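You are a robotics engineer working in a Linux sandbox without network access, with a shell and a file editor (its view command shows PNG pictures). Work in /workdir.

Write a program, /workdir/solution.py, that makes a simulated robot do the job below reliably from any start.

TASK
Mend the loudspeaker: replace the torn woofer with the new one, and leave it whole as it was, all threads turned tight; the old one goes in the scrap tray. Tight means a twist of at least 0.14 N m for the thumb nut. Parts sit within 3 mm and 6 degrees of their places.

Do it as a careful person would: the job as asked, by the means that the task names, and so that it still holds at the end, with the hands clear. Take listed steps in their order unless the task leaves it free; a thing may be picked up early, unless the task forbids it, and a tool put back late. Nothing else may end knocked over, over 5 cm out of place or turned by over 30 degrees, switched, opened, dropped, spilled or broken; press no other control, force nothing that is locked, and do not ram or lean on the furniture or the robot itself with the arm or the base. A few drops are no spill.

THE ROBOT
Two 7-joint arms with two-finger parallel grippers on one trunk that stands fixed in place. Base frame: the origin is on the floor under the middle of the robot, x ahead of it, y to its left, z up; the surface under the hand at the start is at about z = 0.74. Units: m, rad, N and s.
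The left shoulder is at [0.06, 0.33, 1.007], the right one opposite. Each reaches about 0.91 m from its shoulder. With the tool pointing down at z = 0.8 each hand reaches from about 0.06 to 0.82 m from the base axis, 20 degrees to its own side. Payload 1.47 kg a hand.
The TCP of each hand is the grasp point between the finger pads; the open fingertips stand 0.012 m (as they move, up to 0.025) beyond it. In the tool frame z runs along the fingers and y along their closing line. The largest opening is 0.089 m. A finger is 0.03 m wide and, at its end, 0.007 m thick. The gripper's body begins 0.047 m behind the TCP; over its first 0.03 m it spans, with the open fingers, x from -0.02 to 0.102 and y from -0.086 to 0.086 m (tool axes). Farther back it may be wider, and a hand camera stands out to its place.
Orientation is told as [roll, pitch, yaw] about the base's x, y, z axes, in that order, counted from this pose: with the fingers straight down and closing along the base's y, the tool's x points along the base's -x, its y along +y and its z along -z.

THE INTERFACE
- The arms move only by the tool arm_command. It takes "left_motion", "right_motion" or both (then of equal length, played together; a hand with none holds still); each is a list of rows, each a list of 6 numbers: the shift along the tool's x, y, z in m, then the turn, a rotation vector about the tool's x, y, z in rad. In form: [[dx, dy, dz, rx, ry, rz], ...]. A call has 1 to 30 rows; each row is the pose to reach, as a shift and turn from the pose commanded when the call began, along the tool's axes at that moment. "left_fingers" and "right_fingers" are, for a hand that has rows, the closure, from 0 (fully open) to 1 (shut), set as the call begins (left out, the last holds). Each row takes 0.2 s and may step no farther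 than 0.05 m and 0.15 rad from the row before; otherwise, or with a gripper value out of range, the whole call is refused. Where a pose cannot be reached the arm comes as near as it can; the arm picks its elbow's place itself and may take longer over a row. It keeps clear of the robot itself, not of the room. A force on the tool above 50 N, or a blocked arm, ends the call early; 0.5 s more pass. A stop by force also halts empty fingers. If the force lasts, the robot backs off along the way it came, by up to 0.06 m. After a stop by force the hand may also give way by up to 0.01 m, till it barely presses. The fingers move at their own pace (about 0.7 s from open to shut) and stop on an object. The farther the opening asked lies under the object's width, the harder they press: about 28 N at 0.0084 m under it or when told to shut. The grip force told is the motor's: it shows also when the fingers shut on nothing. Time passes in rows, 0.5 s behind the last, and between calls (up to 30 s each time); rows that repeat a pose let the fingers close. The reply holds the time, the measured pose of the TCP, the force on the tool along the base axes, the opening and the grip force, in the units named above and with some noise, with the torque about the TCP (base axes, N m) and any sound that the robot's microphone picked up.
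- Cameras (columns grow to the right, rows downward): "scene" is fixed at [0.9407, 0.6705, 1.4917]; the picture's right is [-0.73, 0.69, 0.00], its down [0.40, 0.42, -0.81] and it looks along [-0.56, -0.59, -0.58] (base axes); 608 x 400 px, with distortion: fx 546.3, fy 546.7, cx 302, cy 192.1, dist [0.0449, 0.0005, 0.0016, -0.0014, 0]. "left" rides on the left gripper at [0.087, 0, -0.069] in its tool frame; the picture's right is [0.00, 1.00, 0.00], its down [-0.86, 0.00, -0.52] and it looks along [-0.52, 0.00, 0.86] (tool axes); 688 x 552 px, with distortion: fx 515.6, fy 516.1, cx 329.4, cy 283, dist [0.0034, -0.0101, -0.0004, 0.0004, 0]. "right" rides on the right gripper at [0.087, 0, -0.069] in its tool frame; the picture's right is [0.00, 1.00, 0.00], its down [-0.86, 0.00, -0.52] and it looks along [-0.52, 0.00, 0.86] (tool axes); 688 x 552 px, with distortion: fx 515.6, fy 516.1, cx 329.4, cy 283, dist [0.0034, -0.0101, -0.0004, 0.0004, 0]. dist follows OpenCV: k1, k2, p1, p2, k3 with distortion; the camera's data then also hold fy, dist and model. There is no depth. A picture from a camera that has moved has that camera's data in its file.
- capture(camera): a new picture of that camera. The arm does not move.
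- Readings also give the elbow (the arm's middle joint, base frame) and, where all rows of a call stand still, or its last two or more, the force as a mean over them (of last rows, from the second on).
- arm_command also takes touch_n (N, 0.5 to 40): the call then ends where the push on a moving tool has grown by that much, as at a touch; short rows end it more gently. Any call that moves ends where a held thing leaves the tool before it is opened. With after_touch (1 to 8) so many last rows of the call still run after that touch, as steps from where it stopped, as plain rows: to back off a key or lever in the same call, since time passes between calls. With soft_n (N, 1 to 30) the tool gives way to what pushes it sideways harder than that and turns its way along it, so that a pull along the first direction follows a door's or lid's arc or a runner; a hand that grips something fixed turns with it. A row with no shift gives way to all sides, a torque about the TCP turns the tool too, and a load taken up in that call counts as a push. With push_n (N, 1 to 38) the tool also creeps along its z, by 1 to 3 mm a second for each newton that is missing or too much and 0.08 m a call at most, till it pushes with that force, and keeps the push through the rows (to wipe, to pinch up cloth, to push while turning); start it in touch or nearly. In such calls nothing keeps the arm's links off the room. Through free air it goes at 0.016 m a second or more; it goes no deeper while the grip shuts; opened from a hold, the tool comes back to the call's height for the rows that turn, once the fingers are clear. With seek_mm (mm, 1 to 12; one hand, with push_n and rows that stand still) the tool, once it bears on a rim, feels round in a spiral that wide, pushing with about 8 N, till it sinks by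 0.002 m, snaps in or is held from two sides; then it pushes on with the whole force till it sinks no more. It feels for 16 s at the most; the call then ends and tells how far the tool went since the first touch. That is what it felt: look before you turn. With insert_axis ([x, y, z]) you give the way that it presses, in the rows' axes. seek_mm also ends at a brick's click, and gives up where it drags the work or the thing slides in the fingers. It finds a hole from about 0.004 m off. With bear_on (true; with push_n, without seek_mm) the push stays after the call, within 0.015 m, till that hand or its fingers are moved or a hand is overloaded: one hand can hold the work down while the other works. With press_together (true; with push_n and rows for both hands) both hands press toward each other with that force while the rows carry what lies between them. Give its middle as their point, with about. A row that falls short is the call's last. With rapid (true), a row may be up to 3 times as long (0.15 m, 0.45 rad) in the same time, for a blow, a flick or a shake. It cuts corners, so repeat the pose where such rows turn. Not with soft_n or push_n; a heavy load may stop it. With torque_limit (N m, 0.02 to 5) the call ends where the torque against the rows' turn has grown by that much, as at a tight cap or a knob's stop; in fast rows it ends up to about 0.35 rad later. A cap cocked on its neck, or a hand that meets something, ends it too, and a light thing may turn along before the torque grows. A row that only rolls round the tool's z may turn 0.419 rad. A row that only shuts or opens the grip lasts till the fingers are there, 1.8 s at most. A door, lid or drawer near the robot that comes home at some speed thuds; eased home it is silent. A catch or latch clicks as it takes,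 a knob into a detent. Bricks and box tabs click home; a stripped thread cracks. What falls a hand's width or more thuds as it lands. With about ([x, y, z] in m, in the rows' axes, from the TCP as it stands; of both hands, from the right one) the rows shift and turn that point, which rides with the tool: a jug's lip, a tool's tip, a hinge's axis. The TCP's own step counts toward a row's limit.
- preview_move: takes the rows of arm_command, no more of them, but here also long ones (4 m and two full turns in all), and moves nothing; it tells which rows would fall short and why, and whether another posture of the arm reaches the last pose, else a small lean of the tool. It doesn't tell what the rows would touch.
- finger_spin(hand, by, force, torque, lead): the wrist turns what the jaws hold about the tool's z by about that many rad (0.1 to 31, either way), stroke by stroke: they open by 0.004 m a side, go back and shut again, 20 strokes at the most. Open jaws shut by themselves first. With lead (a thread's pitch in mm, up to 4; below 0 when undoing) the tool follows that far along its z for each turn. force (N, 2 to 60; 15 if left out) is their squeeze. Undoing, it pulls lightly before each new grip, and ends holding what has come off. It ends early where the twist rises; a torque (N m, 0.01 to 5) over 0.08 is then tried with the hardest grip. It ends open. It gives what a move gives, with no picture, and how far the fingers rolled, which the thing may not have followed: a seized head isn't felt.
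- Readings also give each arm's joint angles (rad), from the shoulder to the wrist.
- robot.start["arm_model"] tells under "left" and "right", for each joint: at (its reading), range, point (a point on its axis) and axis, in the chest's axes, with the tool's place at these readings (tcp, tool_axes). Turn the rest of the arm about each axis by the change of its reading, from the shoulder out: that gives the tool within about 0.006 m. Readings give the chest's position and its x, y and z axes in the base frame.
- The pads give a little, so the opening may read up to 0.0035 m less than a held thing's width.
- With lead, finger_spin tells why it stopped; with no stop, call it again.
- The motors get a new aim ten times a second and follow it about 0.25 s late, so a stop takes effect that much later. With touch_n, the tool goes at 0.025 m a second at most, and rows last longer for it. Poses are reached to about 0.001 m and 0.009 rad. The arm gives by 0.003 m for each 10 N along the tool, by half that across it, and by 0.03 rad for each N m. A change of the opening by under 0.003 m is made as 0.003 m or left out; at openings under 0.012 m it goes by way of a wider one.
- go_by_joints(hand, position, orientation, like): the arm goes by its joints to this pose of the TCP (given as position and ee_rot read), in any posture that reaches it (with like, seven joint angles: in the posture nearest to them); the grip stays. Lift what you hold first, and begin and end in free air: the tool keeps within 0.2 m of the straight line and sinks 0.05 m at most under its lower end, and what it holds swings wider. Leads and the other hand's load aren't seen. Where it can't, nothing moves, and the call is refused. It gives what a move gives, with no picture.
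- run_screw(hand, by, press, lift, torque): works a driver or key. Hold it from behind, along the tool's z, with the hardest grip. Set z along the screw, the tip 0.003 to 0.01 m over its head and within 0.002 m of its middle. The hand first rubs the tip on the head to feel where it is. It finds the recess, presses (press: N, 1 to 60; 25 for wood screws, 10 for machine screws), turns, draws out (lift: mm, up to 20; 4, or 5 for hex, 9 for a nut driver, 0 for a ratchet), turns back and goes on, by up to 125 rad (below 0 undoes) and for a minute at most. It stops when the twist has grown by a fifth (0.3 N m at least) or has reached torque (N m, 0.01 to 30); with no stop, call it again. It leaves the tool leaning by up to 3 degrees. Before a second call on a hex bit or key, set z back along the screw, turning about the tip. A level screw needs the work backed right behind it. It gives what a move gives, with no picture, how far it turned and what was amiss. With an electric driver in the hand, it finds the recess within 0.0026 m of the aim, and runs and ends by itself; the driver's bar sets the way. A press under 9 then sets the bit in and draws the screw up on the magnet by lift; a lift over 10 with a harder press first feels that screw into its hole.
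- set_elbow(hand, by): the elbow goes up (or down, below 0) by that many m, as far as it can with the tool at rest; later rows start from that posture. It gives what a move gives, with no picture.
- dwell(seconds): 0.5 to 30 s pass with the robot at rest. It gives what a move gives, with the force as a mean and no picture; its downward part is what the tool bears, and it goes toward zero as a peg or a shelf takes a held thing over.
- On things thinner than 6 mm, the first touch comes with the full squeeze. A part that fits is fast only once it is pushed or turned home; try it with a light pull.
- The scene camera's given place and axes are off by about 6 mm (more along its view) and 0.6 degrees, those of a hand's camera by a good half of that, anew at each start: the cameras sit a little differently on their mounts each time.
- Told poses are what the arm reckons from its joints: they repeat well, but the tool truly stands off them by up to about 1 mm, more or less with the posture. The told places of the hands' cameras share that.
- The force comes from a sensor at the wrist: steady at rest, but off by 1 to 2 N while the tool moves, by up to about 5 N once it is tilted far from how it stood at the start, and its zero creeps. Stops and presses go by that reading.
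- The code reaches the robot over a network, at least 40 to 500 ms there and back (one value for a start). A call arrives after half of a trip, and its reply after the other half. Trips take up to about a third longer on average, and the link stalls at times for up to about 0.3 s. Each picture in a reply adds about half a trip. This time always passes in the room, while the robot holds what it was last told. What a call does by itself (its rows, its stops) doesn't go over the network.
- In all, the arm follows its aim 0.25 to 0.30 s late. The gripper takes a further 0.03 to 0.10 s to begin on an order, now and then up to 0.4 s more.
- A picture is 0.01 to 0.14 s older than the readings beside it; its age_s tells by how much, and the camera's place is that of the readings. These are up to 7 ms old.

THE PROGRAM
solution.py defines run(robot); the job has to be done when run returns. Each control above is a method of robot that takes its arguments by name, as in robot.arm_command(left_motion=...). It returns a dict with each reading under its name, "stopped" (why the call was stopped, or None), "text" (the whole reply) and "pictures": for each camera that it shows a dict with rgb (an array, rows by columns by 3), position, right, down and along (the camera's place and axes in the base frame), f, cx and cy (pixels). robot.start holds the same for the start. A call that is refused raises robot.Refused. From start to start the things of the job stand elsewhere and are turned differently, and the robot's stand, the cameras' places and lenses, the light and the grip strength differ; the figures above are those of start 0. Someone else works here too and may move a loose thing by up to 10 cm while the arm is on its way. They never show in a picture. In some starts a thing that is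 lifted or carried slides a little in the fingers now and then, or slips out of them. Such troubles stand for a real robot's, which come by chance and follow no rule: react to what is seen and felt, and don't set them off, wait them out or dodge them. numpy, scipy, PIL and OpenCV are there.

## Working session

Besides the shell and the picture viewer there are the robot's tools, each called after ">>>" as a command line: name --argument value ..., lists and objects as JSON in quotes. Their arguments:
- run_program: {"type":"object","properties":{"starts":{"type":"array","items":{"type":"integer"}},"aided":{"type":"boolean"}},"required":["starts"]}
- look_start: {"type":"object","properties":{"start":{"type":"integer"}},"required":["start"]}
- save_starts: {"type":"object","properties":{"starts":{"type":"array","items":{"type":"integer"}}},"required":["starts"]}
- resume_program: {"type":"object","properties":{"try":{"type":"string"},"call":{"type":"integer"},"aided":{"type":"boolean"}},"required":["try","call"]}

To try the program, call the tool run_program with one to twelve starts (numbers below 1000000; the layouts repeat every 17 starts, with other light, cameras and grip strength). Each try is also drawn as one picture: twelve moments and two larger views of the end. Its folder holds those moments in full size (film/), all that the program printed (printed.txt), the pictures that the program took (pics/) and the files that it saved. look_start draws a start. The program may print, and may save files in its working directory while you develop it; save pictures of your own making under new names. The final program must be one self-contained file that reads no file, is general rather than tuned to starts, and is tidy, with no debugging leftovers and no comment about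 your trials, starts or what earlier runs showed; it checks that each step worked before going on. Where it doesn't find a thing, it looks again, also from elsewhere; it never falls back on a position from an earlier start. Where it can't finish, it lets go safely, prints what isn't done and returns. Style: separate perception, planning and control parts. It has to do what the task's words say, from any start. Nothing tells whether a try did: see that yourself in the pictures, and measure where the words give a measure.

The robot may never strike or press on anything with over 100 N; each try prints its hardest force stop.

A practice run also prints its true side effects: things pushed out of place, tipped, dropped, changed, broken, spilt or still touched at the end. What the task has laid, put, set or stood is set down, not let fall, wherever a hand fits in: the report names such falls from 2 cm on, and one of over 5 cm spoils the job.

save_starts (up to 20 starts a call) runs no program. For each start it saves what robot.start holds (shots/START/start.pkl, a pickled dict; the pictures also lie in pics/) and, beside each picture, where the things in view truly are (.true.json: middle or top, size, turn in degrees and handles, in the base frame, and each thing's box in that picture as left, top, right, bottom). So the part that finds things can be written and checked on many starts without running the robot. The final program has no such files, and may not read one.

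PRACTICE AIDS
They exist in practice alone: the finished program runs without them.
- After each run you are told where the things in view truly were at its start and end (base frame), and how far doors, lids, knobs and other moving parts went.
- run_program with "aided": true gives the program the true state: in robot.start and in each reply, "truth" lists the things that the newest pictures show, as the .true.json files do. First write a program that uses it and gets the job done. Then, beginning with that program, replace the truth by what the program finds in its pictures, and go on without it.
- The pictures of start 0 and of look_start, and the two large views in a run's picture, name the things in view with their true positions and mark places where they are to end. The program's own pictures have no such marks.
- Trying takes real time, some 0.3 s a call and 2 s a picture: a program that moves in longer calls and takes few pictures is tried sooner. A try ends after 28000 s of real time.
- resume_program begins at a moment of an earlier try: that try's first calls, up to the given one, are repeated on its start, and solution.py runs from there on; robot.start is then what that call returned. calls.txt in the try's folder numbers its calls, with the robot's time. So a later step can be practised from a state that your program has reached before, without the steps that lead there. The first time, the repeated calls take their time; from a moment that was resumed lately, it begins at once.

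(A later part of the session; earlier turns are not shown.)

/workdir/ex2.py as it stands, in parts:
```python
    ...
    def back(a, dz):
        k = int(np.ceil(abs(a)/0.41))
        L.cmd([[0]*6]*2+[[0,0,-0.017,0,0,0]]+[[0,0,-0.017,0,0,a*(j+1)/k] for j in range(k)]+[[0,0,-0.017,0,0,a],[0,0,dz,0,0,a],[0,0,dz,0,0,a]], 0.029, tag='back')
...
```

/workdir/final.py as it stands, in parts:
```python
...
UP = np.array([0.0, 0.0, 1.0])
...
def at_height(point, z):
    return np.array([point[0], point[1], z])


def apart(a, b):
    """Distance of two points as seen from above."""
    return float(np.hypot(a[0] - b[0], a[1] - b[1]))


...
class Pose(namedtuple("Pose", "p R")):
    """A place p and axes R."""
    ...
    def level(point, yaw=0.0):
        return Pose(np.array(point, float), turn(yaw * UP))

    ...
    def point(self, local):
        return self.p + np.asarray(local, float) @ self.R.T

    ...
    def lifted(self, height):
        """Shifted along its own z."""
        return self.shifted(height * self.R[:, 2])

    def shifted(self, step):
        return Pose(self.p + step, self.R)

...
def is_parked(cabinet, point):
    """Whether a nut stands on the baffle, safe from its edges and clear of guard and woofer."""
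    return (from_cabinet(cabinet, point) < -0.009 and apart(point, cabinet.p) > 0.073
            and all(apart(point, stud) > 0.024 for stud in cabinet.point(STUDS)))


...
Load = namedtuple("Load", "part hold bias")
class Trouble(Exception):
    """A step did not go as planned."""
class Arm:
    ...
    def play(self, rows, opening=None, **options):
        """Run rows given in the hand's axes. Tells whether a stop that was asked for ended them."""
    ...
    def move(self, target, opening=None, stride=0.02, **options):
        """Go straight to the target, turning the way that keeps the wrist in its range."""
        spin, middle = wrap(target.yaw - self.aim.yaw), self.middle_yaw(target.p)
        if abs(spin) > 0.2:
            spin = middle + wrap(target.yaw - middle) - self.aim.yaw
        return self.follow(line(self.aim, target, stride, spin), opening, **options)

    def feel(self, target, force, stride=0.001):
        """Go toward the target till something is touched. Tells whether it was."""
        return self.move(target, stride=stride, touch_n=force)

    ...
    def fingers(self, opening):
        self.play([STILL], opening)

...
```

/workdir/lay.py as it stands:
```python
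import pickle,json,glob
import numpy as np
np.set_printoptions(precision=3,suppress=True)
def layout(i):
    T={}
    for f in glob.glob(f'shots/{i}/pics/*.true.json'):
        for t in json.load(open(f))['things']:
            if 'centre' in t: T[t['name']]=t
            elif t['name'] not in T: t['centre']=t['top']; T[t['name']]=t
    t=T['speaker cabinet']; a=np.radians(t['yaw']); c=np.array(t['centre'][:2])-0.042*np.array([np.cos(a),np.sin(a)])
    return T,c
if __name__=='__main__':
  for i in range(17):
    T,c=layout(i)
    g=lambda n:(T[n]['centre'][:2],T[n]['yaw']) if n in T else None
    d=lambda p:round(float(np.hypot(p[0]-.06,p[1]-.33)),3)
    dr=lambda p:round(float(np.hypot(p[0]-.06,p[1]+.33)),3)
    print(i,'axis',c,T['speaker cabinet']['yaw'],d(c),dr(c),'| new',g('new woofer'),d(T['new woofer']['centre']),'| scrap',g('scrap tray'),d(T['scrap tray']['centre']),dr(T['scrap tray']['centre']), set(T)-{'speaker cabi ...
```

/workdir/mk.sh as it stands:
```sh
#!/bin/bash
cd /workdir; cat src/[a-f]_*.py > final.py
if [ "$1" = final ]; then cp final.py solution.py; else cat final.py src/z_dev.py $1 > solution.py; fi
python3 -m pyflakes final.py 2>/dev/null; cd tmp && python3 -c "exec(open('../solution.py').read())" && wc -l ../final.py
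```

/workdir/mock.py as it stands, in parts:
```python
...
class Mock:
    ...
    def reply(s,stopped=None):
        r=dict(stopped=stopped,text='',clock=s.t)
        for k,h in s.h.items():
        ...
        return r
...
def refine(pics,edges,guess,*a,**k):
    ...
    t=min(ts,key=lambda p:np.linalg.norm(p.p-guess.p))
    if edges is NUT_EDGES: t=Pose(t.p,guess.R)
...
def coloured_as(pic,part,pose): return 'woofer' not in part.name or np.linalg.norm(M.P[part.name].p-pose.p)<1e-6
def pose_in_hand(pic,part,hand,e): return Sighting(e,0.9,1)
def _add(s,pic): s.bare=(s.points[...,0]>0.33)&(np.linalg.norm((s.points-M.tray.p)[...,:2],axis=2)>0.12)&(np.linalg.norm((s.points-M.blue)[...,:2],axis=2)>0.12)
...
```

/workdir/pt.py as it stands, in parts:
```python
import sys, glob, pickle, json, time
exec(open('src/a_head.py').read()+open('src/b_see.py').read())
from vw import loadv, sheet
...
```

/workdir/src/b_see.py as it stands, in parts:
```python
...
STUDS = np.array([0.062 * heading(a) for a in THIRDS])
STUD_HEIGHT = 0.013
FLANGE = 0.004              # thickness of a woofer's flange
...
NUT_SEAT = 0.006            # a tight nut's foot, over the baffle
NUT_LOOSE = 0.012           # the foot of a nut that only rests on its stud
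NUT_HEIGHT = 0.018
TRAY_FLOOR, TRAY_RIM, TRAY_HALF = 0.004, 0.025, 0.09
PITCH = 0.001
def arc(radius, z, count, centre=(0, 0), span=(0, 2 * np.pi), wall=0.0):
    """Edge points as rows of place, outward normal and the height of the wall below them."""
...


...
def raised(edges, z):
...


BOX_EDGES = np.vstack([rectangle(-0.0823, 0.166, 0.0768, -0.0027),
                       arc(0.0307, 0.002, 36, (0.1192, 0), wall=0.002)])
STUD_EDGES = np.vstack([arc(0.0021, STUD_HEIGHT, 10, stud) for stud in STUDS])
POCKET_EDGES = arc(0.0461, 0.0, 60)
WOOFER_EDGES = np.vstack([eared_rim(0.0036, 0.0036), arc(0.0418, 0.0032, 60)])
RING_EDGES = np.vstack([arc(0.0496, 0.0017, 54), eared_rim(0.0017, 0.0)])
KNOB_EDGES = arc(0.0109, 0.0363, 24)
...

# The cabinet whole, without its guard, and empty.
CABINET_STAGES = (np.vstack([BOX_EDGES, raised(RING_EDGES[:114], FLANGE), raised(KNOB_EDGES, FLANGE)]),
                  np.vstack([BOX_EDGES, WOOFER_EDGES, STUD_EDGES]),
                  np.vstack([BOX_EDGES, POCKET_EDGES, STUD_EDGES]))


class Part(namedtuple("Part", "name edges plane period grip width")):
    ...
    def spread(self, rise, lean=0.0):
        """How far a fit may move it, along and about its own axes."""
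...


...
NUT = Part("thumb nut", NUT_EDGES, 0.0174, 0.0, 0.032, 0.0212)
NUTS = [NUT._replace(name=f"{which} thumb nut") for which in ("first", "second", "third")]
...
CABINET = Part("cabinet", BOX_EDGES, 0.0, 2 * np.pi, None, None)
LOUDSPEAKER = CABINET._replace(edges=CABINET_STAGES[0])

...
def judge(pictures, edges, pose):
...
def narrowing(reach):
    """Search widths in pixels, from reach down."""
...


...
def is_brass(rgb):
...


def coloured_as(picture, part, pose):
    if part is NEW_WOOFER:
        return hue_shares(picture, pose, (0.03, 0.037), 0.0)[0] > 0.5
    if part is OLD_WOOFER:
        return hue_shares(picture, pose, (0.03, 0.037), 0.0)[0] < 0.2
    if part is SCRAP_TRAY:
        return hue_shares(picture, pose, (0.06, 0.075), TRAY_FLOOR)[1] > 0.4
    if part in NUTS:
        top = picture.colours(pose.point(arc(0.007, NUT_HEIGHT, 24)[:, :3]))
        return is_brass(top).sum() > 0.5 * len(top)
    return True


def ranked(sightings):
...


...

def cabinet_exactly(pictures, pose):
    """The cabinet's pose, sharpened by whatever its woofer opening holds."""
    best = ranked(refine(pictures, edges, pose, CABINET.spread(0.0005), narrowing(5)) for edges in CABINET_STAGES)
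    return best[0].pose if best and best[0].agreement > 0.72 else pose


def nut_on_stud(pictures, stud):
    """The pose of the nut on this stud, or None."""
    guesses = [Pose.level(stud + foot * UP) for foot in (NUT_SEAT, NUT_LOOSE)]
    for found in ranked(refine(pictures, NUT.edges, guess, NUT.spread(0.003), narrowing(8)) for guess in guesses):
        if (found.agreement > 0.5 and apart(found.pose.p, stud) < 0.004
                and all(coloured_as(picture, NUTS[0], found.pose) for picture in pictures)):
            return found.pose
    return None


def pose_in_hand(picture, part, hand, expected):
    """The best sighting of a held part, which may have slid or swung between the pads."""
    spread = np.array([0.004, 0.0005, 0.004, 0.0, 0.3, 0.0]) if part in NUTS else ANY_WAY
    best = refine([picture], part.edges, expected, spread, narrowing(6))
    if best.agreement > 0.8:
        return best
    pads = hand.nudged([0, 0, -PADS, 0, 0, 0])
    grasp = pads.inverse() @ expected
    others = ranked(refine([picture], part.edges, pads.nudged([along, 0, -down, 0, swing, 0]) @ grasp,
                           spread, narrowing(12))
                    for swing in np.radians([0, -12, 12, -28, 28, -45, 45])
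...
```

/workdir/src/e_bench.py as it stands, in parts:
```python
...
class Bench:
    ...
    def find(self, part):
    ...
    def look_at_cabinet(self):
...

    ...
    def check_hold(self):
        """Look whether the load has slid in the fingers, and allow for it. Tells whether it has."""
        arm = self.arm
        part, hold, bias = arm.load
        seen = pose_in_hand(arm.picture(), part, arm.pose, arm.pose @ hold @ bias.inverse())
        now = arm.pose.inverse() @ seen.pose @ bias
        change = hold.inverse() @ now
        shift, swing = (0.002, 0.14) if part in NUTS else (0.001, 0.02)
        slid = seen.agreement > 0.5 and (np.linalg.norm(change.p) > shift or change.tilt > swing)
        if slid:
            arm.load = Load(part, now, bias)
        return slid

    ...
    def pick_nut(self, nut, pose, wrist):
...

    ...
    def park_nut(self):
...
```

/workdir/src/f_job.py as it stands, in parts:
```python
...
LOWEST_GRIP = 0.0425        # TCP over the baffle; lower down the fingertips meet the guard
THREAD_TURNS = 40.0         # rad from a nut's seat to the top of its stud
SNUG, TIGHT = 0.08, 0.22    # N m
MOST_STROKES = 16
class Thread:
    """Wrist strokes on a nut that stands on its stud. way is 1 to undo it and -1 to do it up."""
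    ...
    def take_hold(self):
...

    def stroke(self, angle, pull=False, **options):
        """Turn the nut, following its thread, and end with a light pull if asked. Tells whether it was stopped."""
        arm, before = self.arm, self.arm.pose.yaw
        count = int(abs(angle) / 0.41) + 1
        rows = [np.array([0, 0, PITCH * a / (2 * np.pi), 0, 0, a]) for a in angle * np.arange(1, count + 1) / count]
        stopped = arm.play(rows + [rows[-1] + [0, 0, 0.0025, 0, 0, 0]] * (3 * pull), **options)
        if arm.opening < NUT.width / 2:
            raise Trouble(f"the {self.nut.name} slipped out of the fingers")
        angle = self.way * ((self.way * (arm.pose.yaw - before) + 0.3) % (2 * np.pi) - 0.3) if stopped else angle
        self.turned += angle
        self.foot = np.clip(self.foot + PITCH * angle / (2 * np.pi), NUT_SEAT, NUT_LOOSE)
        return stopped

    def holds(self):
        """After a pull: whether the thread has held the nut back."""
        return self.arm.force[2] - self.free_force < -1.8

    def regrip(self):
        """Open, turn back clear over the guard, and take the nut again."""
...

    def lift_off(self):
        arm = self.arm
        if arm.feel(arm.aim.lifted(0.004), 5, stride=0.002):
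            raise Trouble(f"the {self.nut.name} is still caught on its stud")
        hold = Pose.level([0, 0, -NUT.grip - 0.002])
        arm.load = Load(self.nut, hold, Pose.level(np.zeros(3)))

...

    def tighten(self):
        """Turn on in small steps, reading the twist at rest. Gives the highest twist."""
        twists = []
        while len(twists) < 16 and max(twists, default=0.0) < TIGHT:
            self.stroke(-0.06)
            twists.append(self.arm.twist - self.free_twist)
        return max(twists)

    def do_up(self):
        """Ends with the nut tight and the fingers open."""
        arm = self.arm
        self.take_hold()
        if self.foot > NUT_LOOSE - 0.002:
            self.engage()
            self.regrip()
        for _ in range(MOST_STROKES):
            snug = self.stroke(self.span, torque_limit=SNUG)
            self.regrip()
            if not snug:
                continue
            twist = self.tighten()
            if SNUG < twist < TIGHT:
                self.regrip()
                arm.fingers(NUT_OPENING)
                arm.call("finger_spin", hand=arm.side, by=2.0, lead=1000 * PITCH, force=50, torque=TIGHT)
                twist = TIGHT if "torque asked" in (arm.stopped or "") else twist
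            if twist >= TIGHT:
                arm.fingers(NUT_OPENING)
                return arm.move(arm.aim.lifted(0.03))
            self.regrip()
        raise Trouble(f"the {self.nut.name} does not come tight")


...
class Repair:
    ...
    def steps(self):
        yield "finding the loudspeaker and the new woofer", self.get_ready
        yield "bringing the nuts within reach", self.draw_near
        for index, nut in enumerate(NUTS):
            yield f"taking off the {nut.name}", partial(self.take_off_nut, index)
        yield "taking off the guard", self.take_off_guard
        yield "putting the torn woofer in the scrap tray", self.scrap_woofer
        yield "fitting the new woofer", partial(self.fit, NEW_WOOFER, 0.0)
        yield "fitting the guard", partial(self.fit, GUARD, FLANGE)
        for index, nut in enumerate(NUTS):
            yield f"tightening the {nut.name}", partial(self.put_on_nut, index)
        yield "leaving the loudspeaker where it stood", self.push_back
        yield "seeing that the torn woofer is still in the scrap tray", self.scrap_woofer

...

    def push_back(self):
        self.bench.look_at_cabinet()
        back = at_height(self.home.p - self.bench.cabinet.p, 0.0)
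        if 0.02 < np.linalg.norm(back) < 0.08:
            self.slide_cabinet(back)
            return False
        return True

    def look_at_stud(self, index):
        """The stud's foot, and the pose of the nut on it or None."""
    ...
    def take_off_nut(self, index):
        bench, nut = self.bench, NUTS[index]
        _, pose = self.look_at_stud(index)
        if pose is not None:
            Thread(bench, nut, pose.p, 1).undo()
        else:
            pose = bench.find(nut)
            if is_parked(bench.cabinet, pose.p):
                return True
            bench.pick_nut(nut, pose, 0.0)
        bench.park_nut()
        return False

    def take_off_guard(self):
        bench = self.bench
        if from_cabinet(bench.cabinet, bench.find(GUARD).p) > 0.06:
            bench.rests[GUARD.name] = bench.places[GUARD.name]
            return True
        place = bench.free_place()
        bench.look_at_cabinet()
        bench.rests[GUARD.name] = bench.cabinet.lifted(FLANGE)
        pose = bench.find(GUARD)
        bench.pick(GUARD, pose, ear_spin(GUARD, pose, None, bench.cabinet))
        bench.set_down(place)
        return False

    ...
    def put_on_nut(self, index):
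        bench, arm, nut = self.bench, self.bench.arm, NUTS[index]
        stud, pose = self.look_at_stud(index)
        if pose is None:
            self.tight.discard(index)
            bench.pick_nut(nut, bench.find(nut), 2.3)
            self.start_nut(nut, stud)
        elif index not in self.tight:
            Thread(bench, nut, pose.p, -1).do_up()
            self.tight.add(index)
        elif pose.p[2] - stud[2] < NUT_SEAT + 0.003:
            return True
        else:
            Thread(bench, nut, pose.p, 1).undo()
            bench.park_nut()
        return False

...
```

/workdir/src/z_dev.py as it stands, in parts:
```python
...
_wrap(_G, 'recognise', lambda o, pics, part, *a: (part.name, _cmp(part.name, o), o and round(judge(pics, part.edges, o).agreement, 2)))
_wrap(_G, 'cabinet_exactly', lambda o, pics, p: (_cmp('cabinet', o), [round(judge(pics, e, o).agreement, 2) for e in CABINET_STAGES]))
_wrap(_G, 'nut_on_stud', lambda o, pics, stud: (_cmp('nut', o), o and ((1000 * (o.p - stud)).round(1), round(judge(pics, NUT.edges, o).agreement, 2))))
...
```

```bash
cd /workdir && python3 - <<'E'
import re
def sub(f,a,b,n=1):
    s=open(f).read(); assert s.count(a)>=1,(f,a); assert n==0 or s.count(a)==n,(f,a,s.count(a)); open(f,'w').write(s.replace(a,b))
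f='src/b_see.py'
sub(f,'''STUD_EDGES = np.vstack([arc(0.0021, STUD_HEIGHT, 10, stud) for stud in STUDS])
POCKET_EDGES = arc(0.0461, 0.0, 60)
''','''STUD_EDGES = arc(0.0021, STUD_HEIGHT, 16)
''')
sub(f,'''
# The cabinet whole, without its guard, and empty.
CABINET_STAGES = (np.vstack([BOX_EDGES, raised(RING_EDGES[:114], FLANGE), raised(KNOB_EDGES, FLANGE)]),
                  np.vstack([BOX_EDGES, WOOFER_EDGES, STUD_EDGES]),
                  np.vstack([BOX_EDGES, POCKET_EDGES, STUD_EDGES]))
''','''LOUDSPEAKER_EDGES = np.vstack([BOX_EDGES, raised(RING_EDGES[:114], FLANGE), raised(KNOB_EDGES, FLANGE)])
''')
sub(f,'edges=CABINET_STAGES[0]','edges=LOUDSPEAKER_EDGES')
s=open(f).read()
i=s.index('def cabinet_exactly'); j=s.index('def pose_in_hand')
s=s[:i]+'''def nut_on_stud(pictures, stud):
    """The pose of the nut on this stud, or None."""
    guesses = [Pose.level(stud + foot * UP) for foot in (NUT_SEAT, NUT_LOOSE)]
    for found in ranked(refine(pictures, NUT.edges, guess, NUT.spread(0.003), narrowing(8)) for guess in guesses):
        if found.agreement > 0.55 and apart(found.pose.p, stud) < 0.004:
            return found.pose
    return None


def cabinet_exactly(pictures, pose):
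    """The cabinet's pose, sharpened by the tips of its studs or the nuts on them."""
    offsets = []
    for stud in pose.point(STUDS):
        tip = refine(pictures, STUD_EDGES, Pose.level(stud), NUT.spread(0.0003) * [0.2, 0.2, 1, 0, 0, 0], narrowing(4))
        found = nut_on_stud(pictures, stud) or (tip.pose if tip.agreement > 0.5 else Pose.level(stud))
        offsets.append(at_height(found.p - stud, 0.0))
    return pose.shifted(np.median(offsets, axis=0))


'''+s[j:]
open(f,'w').write(s)
sub(f,'''        return is_brass(top).sum() > 0.5 * len(top)''','''        glare = (top[:, 0] > 245) & (top[:, 2] < 235)
        return (is_brass(top) | glare).sum() > 0.5 * len(top)''')
sub(f,'TRAY_FLOOR, TRAY_RIM, TRAY_HALF = 0.004, 0.025, 0.09','TRAY_FLOOR, TRAY_HALF = 0.004, 0.09')

f='src/f_job.py'
sub(f,'''THREAD_TURNS = 40.0         # rad from a nut's seat to the top of its stud
''','')
sub(f,'''    def stroke(self, angle, pull=False, **options):
        """Turn the nut, following its thread, and end with a light pull if asked. Tells whether it was stopped."""''','''    def stroke(self, angle, **options):
        """Turn the nut, following its thread. Tells whether a stop that was asked for ended the stroke."""''')
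sub(f,"arm.play(rows + [rows[-1] + [0, 0, 0.0025, 0, 0, 0]] * (3 * pull), **options)","arm.play(rows, **options)")
sub(f,'''    def holds(self):
        """After a pull: whether the thread has held the nut back."""
        return self.arm.force[2] - self.free_force < -1.8

''','')
s=open(f).read()
i=s.index('    def lift_off'); j=s.index('    def tighten')
s=s[:i]+'''    def lifts_off(self):
        """Pull lightly. Tells whether the nut has come along."""
        arm = self.arm
        if arm.feel(arm.aim.lifted(0.007), 4, stride=0.002):
            return False
        arm.load = Load(self.nut, Pose.level([0, 0, -NUT.grip - 0.002]), Pose.level(np.zeros(3)))
        return True

    def undo(self):
        """Ends with the nut off its stud, in the fingers."""
        self.take_hold()
        for _ in range(MOST_STROKES):
            self.stroke(self.span)
            if self.lifts_off():
                return
            self.regrip()
        raise Trouble(f"the {self.nut.name} does not come off")

    def engage(self):
        """With the fingers on a nut that rests on its stud: start the thread, or else take the nut up again."""
        arm = self.arm
        arm.load = None
        arm.move(arm.aim.lifted(-0.001))
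        if not self.stroke(max(self.span, -4.5), torque_limit=SNUG) and self.lifts_off():
            raise Trouble(f"the {self.nut.name} did not take the thread")

'''+s[j:]
i=s.index('    def push_back'); j=s.index('    def take_off_guard')
s=s[:i]+'''    def look_at_nut(self, index):
        """The foot of a stud, the pose of its nut, and whether the nut is on it."""
        bench = self.bench
        bench.look_at_cabinet()
        stud, nut = bench.cabinet.point(STUDS[index]), NUTS[index]
        pose = bench.places[nut.name] = nut_on_stud(bench.views, stud) or bench.find(nut)
        return stud, pose, apart(pose.p, stud) < 0.004

    def take_off_nut(self, index):
        bench, nut = self.bench, NUTS[index]
        _, pose, on_stud = self.look_at_nut(index)
        if on_stud:
            Thread(bench, nut, pose.p, 1).undo()
        elif is_parked(bench.cabinet, pose.p):
            return True
        else:
            bench.pick_nut(nut, pose, 0.0)
        bench.park_nut()
        return False

'''+s[j:]
open(f,'w').write(s)
sub(f,'''        stud, pose = self.look_at_stud(index)
        if pose is None:
            self.tight.discard(index)
            bench.pick_nut(nut, bench.find(nut), 2.3)''','''        stud, pose, on_stud = self.look_at_nut(index)
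        if not on_stud:
            self.tight.discard(index)
            bench.pick_nut(nut, pose, 2.3)''')
sub(f,'''        yield "leaving the loudspeaker where it stood", self.push_back
''','')
sub(f,'''        bench, arm, nut = self.bench, self.bench.arm, NUTS[index]
        stud, pose, on''','''        bench, nut = self.bench, NUTS[index]
        stud, pose, on''')
sub(f,'''        if self.foot > NUT_LOOSE - 0.002:
            self.engage()
            self.regrip()
''','''        if self.foot > NUT_LOOSE - 0.0005:
            self.engage()
            self.regrip()
''')
sub('src/e_bench.py','(0.001, 0.02)','(0.0015, 0.02)')
sub('src/z_dev.py',", [round(judge(pics, e, o).agreement, 2) for e in CABINET_STAGES]))",", (1000 * (o.p - p.p)).round(1)))")
E
./mk.sh && cat mock.py | head -80 && python3 mock.py 2>&1 | tail -20
```

```text
1384 ../final.py
import sys
exec(open('final.py').read())
from lay import layout
np.set_printoptions(precision=4, suppress=True, linewidth=200)
class Refused(Exception): pass
class Mock:
    Refused=Refused
    def __init__(s,i,slip=0.0,seed=0):
        T,c=layout(i); a=np.radians(T['speaker cabinet']['yaw']); s.cab=Pose.level([*c,0.862],a)
        b=np.radians(T['new woofer']['yaw'])
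        s.P={'torn woofer':s.cab,'guard':s.cab.lifted(FLANGE),'new woofer':Pose.level(at_height(T['new woofer']['centre'],0.8)-0.007*heading(b),b)}
        s.tray=Pose.level(at_height(T['scrap tray']['centre'],0.74),np.radians(T['scrap tray']['yaw'])); s.blue=s.P['new woofer'].p
        s.turn={}
        for n,st in zip(NUTS,s.cab.point(STUDS)): s.P[n.name]=Pose.level(st+NUT_SEAT*UP); s.turn[n.name]=0.0
        s.h={'left':Pose.level([0.4,0.2,1.1]),'right':Pose.level([0.38,-0.1,1.1])}; s.w=0.089; s.held=None; s.t=0; s.fz=0; s.mz=0; s.q=0
        s.start=s.reply(); s.pics=0; s.minslack=1; s.maxq=0; s.slip=slip; s.rng=np.random.default_rng(seed); s.air=0; s.calls=0
    def reply(s,stopped=None):
        r=dict(stopped=stopped,text='',clock=s.t)
        for k,h in s.h.items():
            r.update({k+'_position':list(h.p),k+'_ee_rot':list(Rotation.from_matrix(h.R).as_euler('xyz')),k+'_contact_force':[0,0,s.fz],k+'_moment':[0,0,s.mz],k+'_grip_width':s.w,k+'_joint angles':[0]*6+[s.q*0.94]})
        return r
    def capture(s,camera): s.pics+=1; return dict(pictures={camera:None})
    def go_by_joints(s,hand,position,orientation,like): s.h[hand]=Pose.level(position,orientation[2]); s.q=0; return s.reply()
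    def floor(s,name,p):
        on=from_cabinet(s.cab,p)<0
        if 'nut' in name: return 0.874 if any(apart(p,t)<0.003 for t in s.cab.point(STUDS)) else 0.862 if on else 0.74
        if name=='guard': return 0.866 if on else 0.74
        return (0.862 if apart(p,s.cab.p)<0.003 else 0.918) if on else 0.8 if min(apart(p,s.tray.p),apart(p,s.blue))<0.07 else 0.796
    def drop(s):
        n=s.held; s.held=None
        if n and n not in s.turn: p=s.P[n]; s.P[n]=Pose.level(at_height(p.p,s.floor(n,p.p)),p.yaw)
    def arm_command(s,left_motion=None,right_motion=None,left_fingers=None,touch_n=None,torque_limit=None,**kw):
        side='left' if left_motion else 'right'; rows=np.array(left_motion or right_motion); assert len(rows)<=30,len(rows)
        prev=np.zeros(6); s.calls+=1
        for r in rows:
            d=r-prev; ang=(Rotation.from_rotvec(prev[3:]).inv()*Rotation.from_rotvec(r[3:])).magnitude(); prev=r
            assert np.linalg.norm(d[:3])<=0.05 and ang<=(0.419 if np.abs(d[[0,1,3,4]]).max()<1e-9 else 0.15),(r,d)
        h0=s.h[side]; s.t+=0.8; s.fz=0
        if left_fingers is not None:
            assert 0<=left_fingers<=1
            if left_fingers==1:
                s.w=0
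                for part in [GUARD,OLD_WOOFER,NEW_WOOFER]+NUTS:
                    if np.linalg.norm(s.P[part.name].point([0,0,part.grip-PADS])-h0.point([0,0,-PADS]))<0.009: s.held=part.name; s.w=part.width; s.hold=h0.inverse()@s.P[part.name]
            else: s.w=0.089*(1-left_fingers); s.drop(); s.mz=0
        for r in rows:
            h=h0.nudged((r.reshape(2,3)@TOOL_AXES).ravel()); old=s.h[side]; s.t+=0.2; dy=wrap(h.yaw-old.yaw); n=s.held
            if side=='left':
                s.q+=dy-wrap(bearing(h.p)-bearing(old.p)); s.maxq=max(s.maxq,abs(s.q*0.94)); s.minslack=min(s.minslack,slack(h))
                if s.w==0 and touch_n and apart(h.p,s.cab.p)<0.01 and h.p[2]<0.9275: return s.reply('touch')
            s.h[side]=h
            if not n or side=='right': continue
            if n=='guard' and len(s.turn)==3:
                d=at_height(h.p-old.p,0); s.cab=s.cab.shifted(d)
                for k in s.P:
                    if k!='new woofer' or from_cabinet(s.cab,s.P[k].p)<0:
                        if from_cabinet(s.cab,s.P[k].p)<0: s.P[k]=s.P[k].shifted(d)
                continue
            if n in s.turn:
                s.turn[n]+=dy; s.mz=max(0,-s.turn[n]*0.5); s.P[n]=Pose.level(at_height(s.P[n].p,0.868+s.turn[n]*PITCH/2/np.pi))
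                s.fz=-5 if (h@s.hold).p[2]-s.P[n].p[2]>0.0012 else 0
                if s.turn[n]>38: del s.turn[n]
                if torque_limit and s.mz>torque_limit: return s.reply('torque')
                continue
            p=h@s.hold; f=s.floor(n,p.p)
            if 'nut' in n and f==0.874 and p.p[2]<0.8742 and dy<-0.2: s.turn[n]=37.5; s.P[n]=Pose.level(at_height(p.p,f)); s.hold=h.inverse()@s.P[n]; continue
            if p.p[2]<f-1e-4 and touch_n and h.p[2]<old.p[2]: s.h[side]=h.shifted((f-p.p[2])*UP); s.P[n]=s.h[side]@s.hold; return s.reply('touch')
            assert p.p[2]>f-0.002,(n,p.p,f)
            s.P[n]=p
            if p.p[2]>f+0.003:
                s.air+=0.2
                if s.rng.random()<s.slip: s.drop(); s.w=0; return s.reply('left the tool')
        return s.reply()
def truth(part,near):
    if part.name=='cabinet': return M.cab
    if part is SCRAP_TRAY: return M.tray
    if 'nut' in part.name: return min((M.P[n.name] for n in NUTS),key=lambda p:np.linalg.norm(p.p-near))
    return M.P[part.name]
class Picture:
    def __init__(s,*a): s.mount=np.zeros(6)
Traceback (most recent call last):
  File "/workdir/mock.py", line 94, in <module>
    M=Mock(i,float(sys.argv[1]) if len(sys.argv)>1 else 0,i); run(M)
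                                                              ~~~^^^
  File "<string>", line 1375, in run
  File "<string>", line 1231, in achieve
  File "<string>", line 1268, in draw_near
  File "<string>", line 864, in look_at_cabinet
  File "<string>", line 427, in cabinet_exactly
  File "/workdir/mock.py", line 86, in refine
    t=min(ts,key=lambda p:np.linalg.norm(p.p-guess.p))
ValueError: min() iterable argument is empty
```

```bash
cd /workdir && sed -n 80,100p mock.py && python3 - <<'E'
s=open('mock.py').read()
s=s.replace("""                s.fz=-5 if (h@s.hold).p[2]-s.P[n].p[2]>0.0012 else 0
""","""                if touch_n and (h@s.hold).p[2]-s.P[n].p[2]>0.0012: s.h[side]=old; return s.reply('touch')
""")
s=s.replace("class Picture:","def cabinet_exactly(pictures,pose): return pose\nclass Picture:")
open('mock.py','w').write(s)
E
python3 mock.py 2>&1 | tail -40
```

```text
    def __init__(s,*a): s.mount=np.zeros(6)
def detect(pic,part,centre,radius):
    ts=[M.P[n.name] for n in NUTS] if 'nut' in part.name else [truth(part,centre)]
    return [Sighting(t,0.9,1) for t in ts if apart(t.p,centre)<radius and abs(t.p[2]-centre[2])<0.015]
def refine(pics,edges,guess,*a,**k):
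    ts=[M.cab] if len(edges)>len(BOX_EDGES)-1 and (edges[0]==BOX_EDGES[0]).all() else [M.tray] if edges is SCRAP_TRAY.edges else [M.P[p.name] for p in [GUARD,OLD_WOOFER,NEW_WOOFER]+NUTS if p.edges is edges]
    t=min(ts,key=lambda p:np.linalg.norm(p.p-guess.p))
    if edges is NUT_EDGES: t=Pose(t.p,guess.R)
    return Sighting(t,0.9 if np.linalg.norm(t.p-guess.p)<0.012 else 0.2,1)
def coloured_as(pic,part,pose): return 'woofer' not in part.name or np.linalg.norm(M.P[part.name].p-pose.p)<1e-6
def pose_in_hand(pic,part,hand,e): return Sighting(e,0.9,1)
def _add(s,pic): s.bare=(s.points[...,0]>0.33)&(np.linalg.norm((s.points-M.tray.p)[...,:2],axis=2)>0.12)&(np.linalg.norm((s.points-M.blue)[...,:2],axis=2)>0.12)
TableMap.add=_add
for i in range(17):
    M=Mock(i,float(sys.argv[1]) if len(sys.argv)>1 else 0,i); run(M)
    print(i,'t %.0f calls %d pics %d air %.0f slack %.3f q %.2f'%(M.t,M.calls,M.pics,M.air,M.minslack,M.maxq),np.round(list(M.turn.values()),2),'old off %.3f'%apart(M.P['torn woofer'].p,M.tray.p),scrap_plan(M.tray)[1],np.degrees(wrap(M.P['guard'].yaw-M.cab.yaw)).round(),np.degrees(wrap(M.P['new woofer'].yaw-M.cab.yaw)).round())
The loudspeaker is mended and the torn woofer is in the scrap tray.
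0 t 953 calls 453 pics 78 air 53 slack -0.000 q 2.63 [-0.48 -0.45 -0.49] old off 0.000 0 -0.0 0.0
The loudspeaker is mended and the torn woofer is in the scrap tray.
1 t 980 calls 467 pics 78 air 53 slack -0.000 q 2.63 [-0.44 -0.49 -0.49] old off 0.000 0 -0.0 -0.0
The loudspeaker is mended and the torn woofer is in the scrap tray.
2 t 969 calls 466 pics 78 air 51 slack -0.000 q 2.63 [-0.56 -0.49 -0.49] old off 0.000 0 0.0 0.0
The loudspeaker is mended and the torn woofer is in the scrap tray.
3 t 942 calls 450 pics 78 air 51 slack -0.001 q 2.63 [-0.49 -0.46 -0.49] old off 0.020 0 0.0 0.0
The loudspeaker is mended and the torn woofer is in the scrap tray.
4 t 979 calls 468 pics 78 air 53 slack -0.000 q 2.63 [-0.44 -0.49 -0.49] old off 0.000 0 -0.0 -0.0
The loudspeaker is mended and the torn woofer is in the scrap tray.
5 t 946 calls 450 pics 78 air 52 slack 0.039 q 2.63 [-0.49 -0.46 -0.49] old off 0.000 0 0.0 0.0
The loudspeaker is mended and the torn woofer is in the scrap tray.
6 t 967 calls 455 pics 78 air 54 slack 0.011 q 2.63 [-0.47 -0.49 -0.45] old off 0.000 0 0.0 0.0
The loudspeaker is mended and the torn woofer is in the scrap tray.
7 t 955 calls 449 pics 78 air 54 slack 0.030 q 2.63 [-0.46 -0.49 -0.49] old off 0.000 0 -0.0 -0.0
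The loudspeaker is mended and the torn woofer is in the scrap tray.
8 t 965 calls 458 pics 78 air 52 slack -0.000 q 2.63 [-0.49 -0.47 -0.49] old off 0.000 0 -0.0 -0.0
The loudspeaker is mended and the torn woofer is in the scrap tray.
9 t 966 calls 464 pics 78 air 52 slack -0.000 q 2.63 [-0.47 -0.49 -0.49] old off 0.000 0 0.0 0.0
The loudspeaker is mended and the torn woofer is in the scrap tray.
10 t 974 calls 466 pics 78 air 51 slack 0.040 q 2.63 [-0.49 -0.44 -0.53] old off 0.000 0 0.0 -0.0
The loudspeaker is mended and the torn woofer is in the scrap tray.
11 t 974 calls 469 pics 78 air 52 slack -0.000 q 2.63 [-0.5  -0.47 -0.49] old off 0.000 0 0.0 0.0
The loudspeaker is mended and the torn woofer is in the scrap tray.
12 t 977 calls 469 pics 78 air 51 slack -0.000 q 2.63 [-0.44 -0.48 -0.49] old off 0.020 0 -0.0 0.0
The loudspeaker is mended and the torn woofer is in the scrap tray.
13 t 948 calls 450 pics 78 air 51 slack -0.010 q 2.63 [-0.49 -0.46 -0.49] old off 0.020 0.5 -0.0 0.0
The loudspeaker is mended and the torn woofer is in the scrap tray.
14 t 942 calls 451 pics 78 air 52 slack 0.024 q 2.63 [-0.49 -0.5  -0.49] old off 0.000 0 -0.0 0.0
The loudspeaker is mended and the torn woofer is in the scrap tray.
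15 t 984 calls 468 pics 81 air 57 slack -0.000 q 2.73 [-0.45 -0.49 -0.46] old off 0.000 0 0.0 0.0
The loudspeaker is mended and the torn woofer is in the scrap tray.
16 t 965 calls 456 pics 78 air 51 slack -0.003 q 2.63 [-0.45 -0.47 -0.49] old off 0.010 0 0.0 0.0
```

```bash
cd /workdir && sed -i 's/if self.foot > NUT_LOOSE - 0.0005:/if self.foot > NUT_LOOSE - 0.002:/' src/f_job.py && ./mk.sh
```

```text
1384 ../final.py
```

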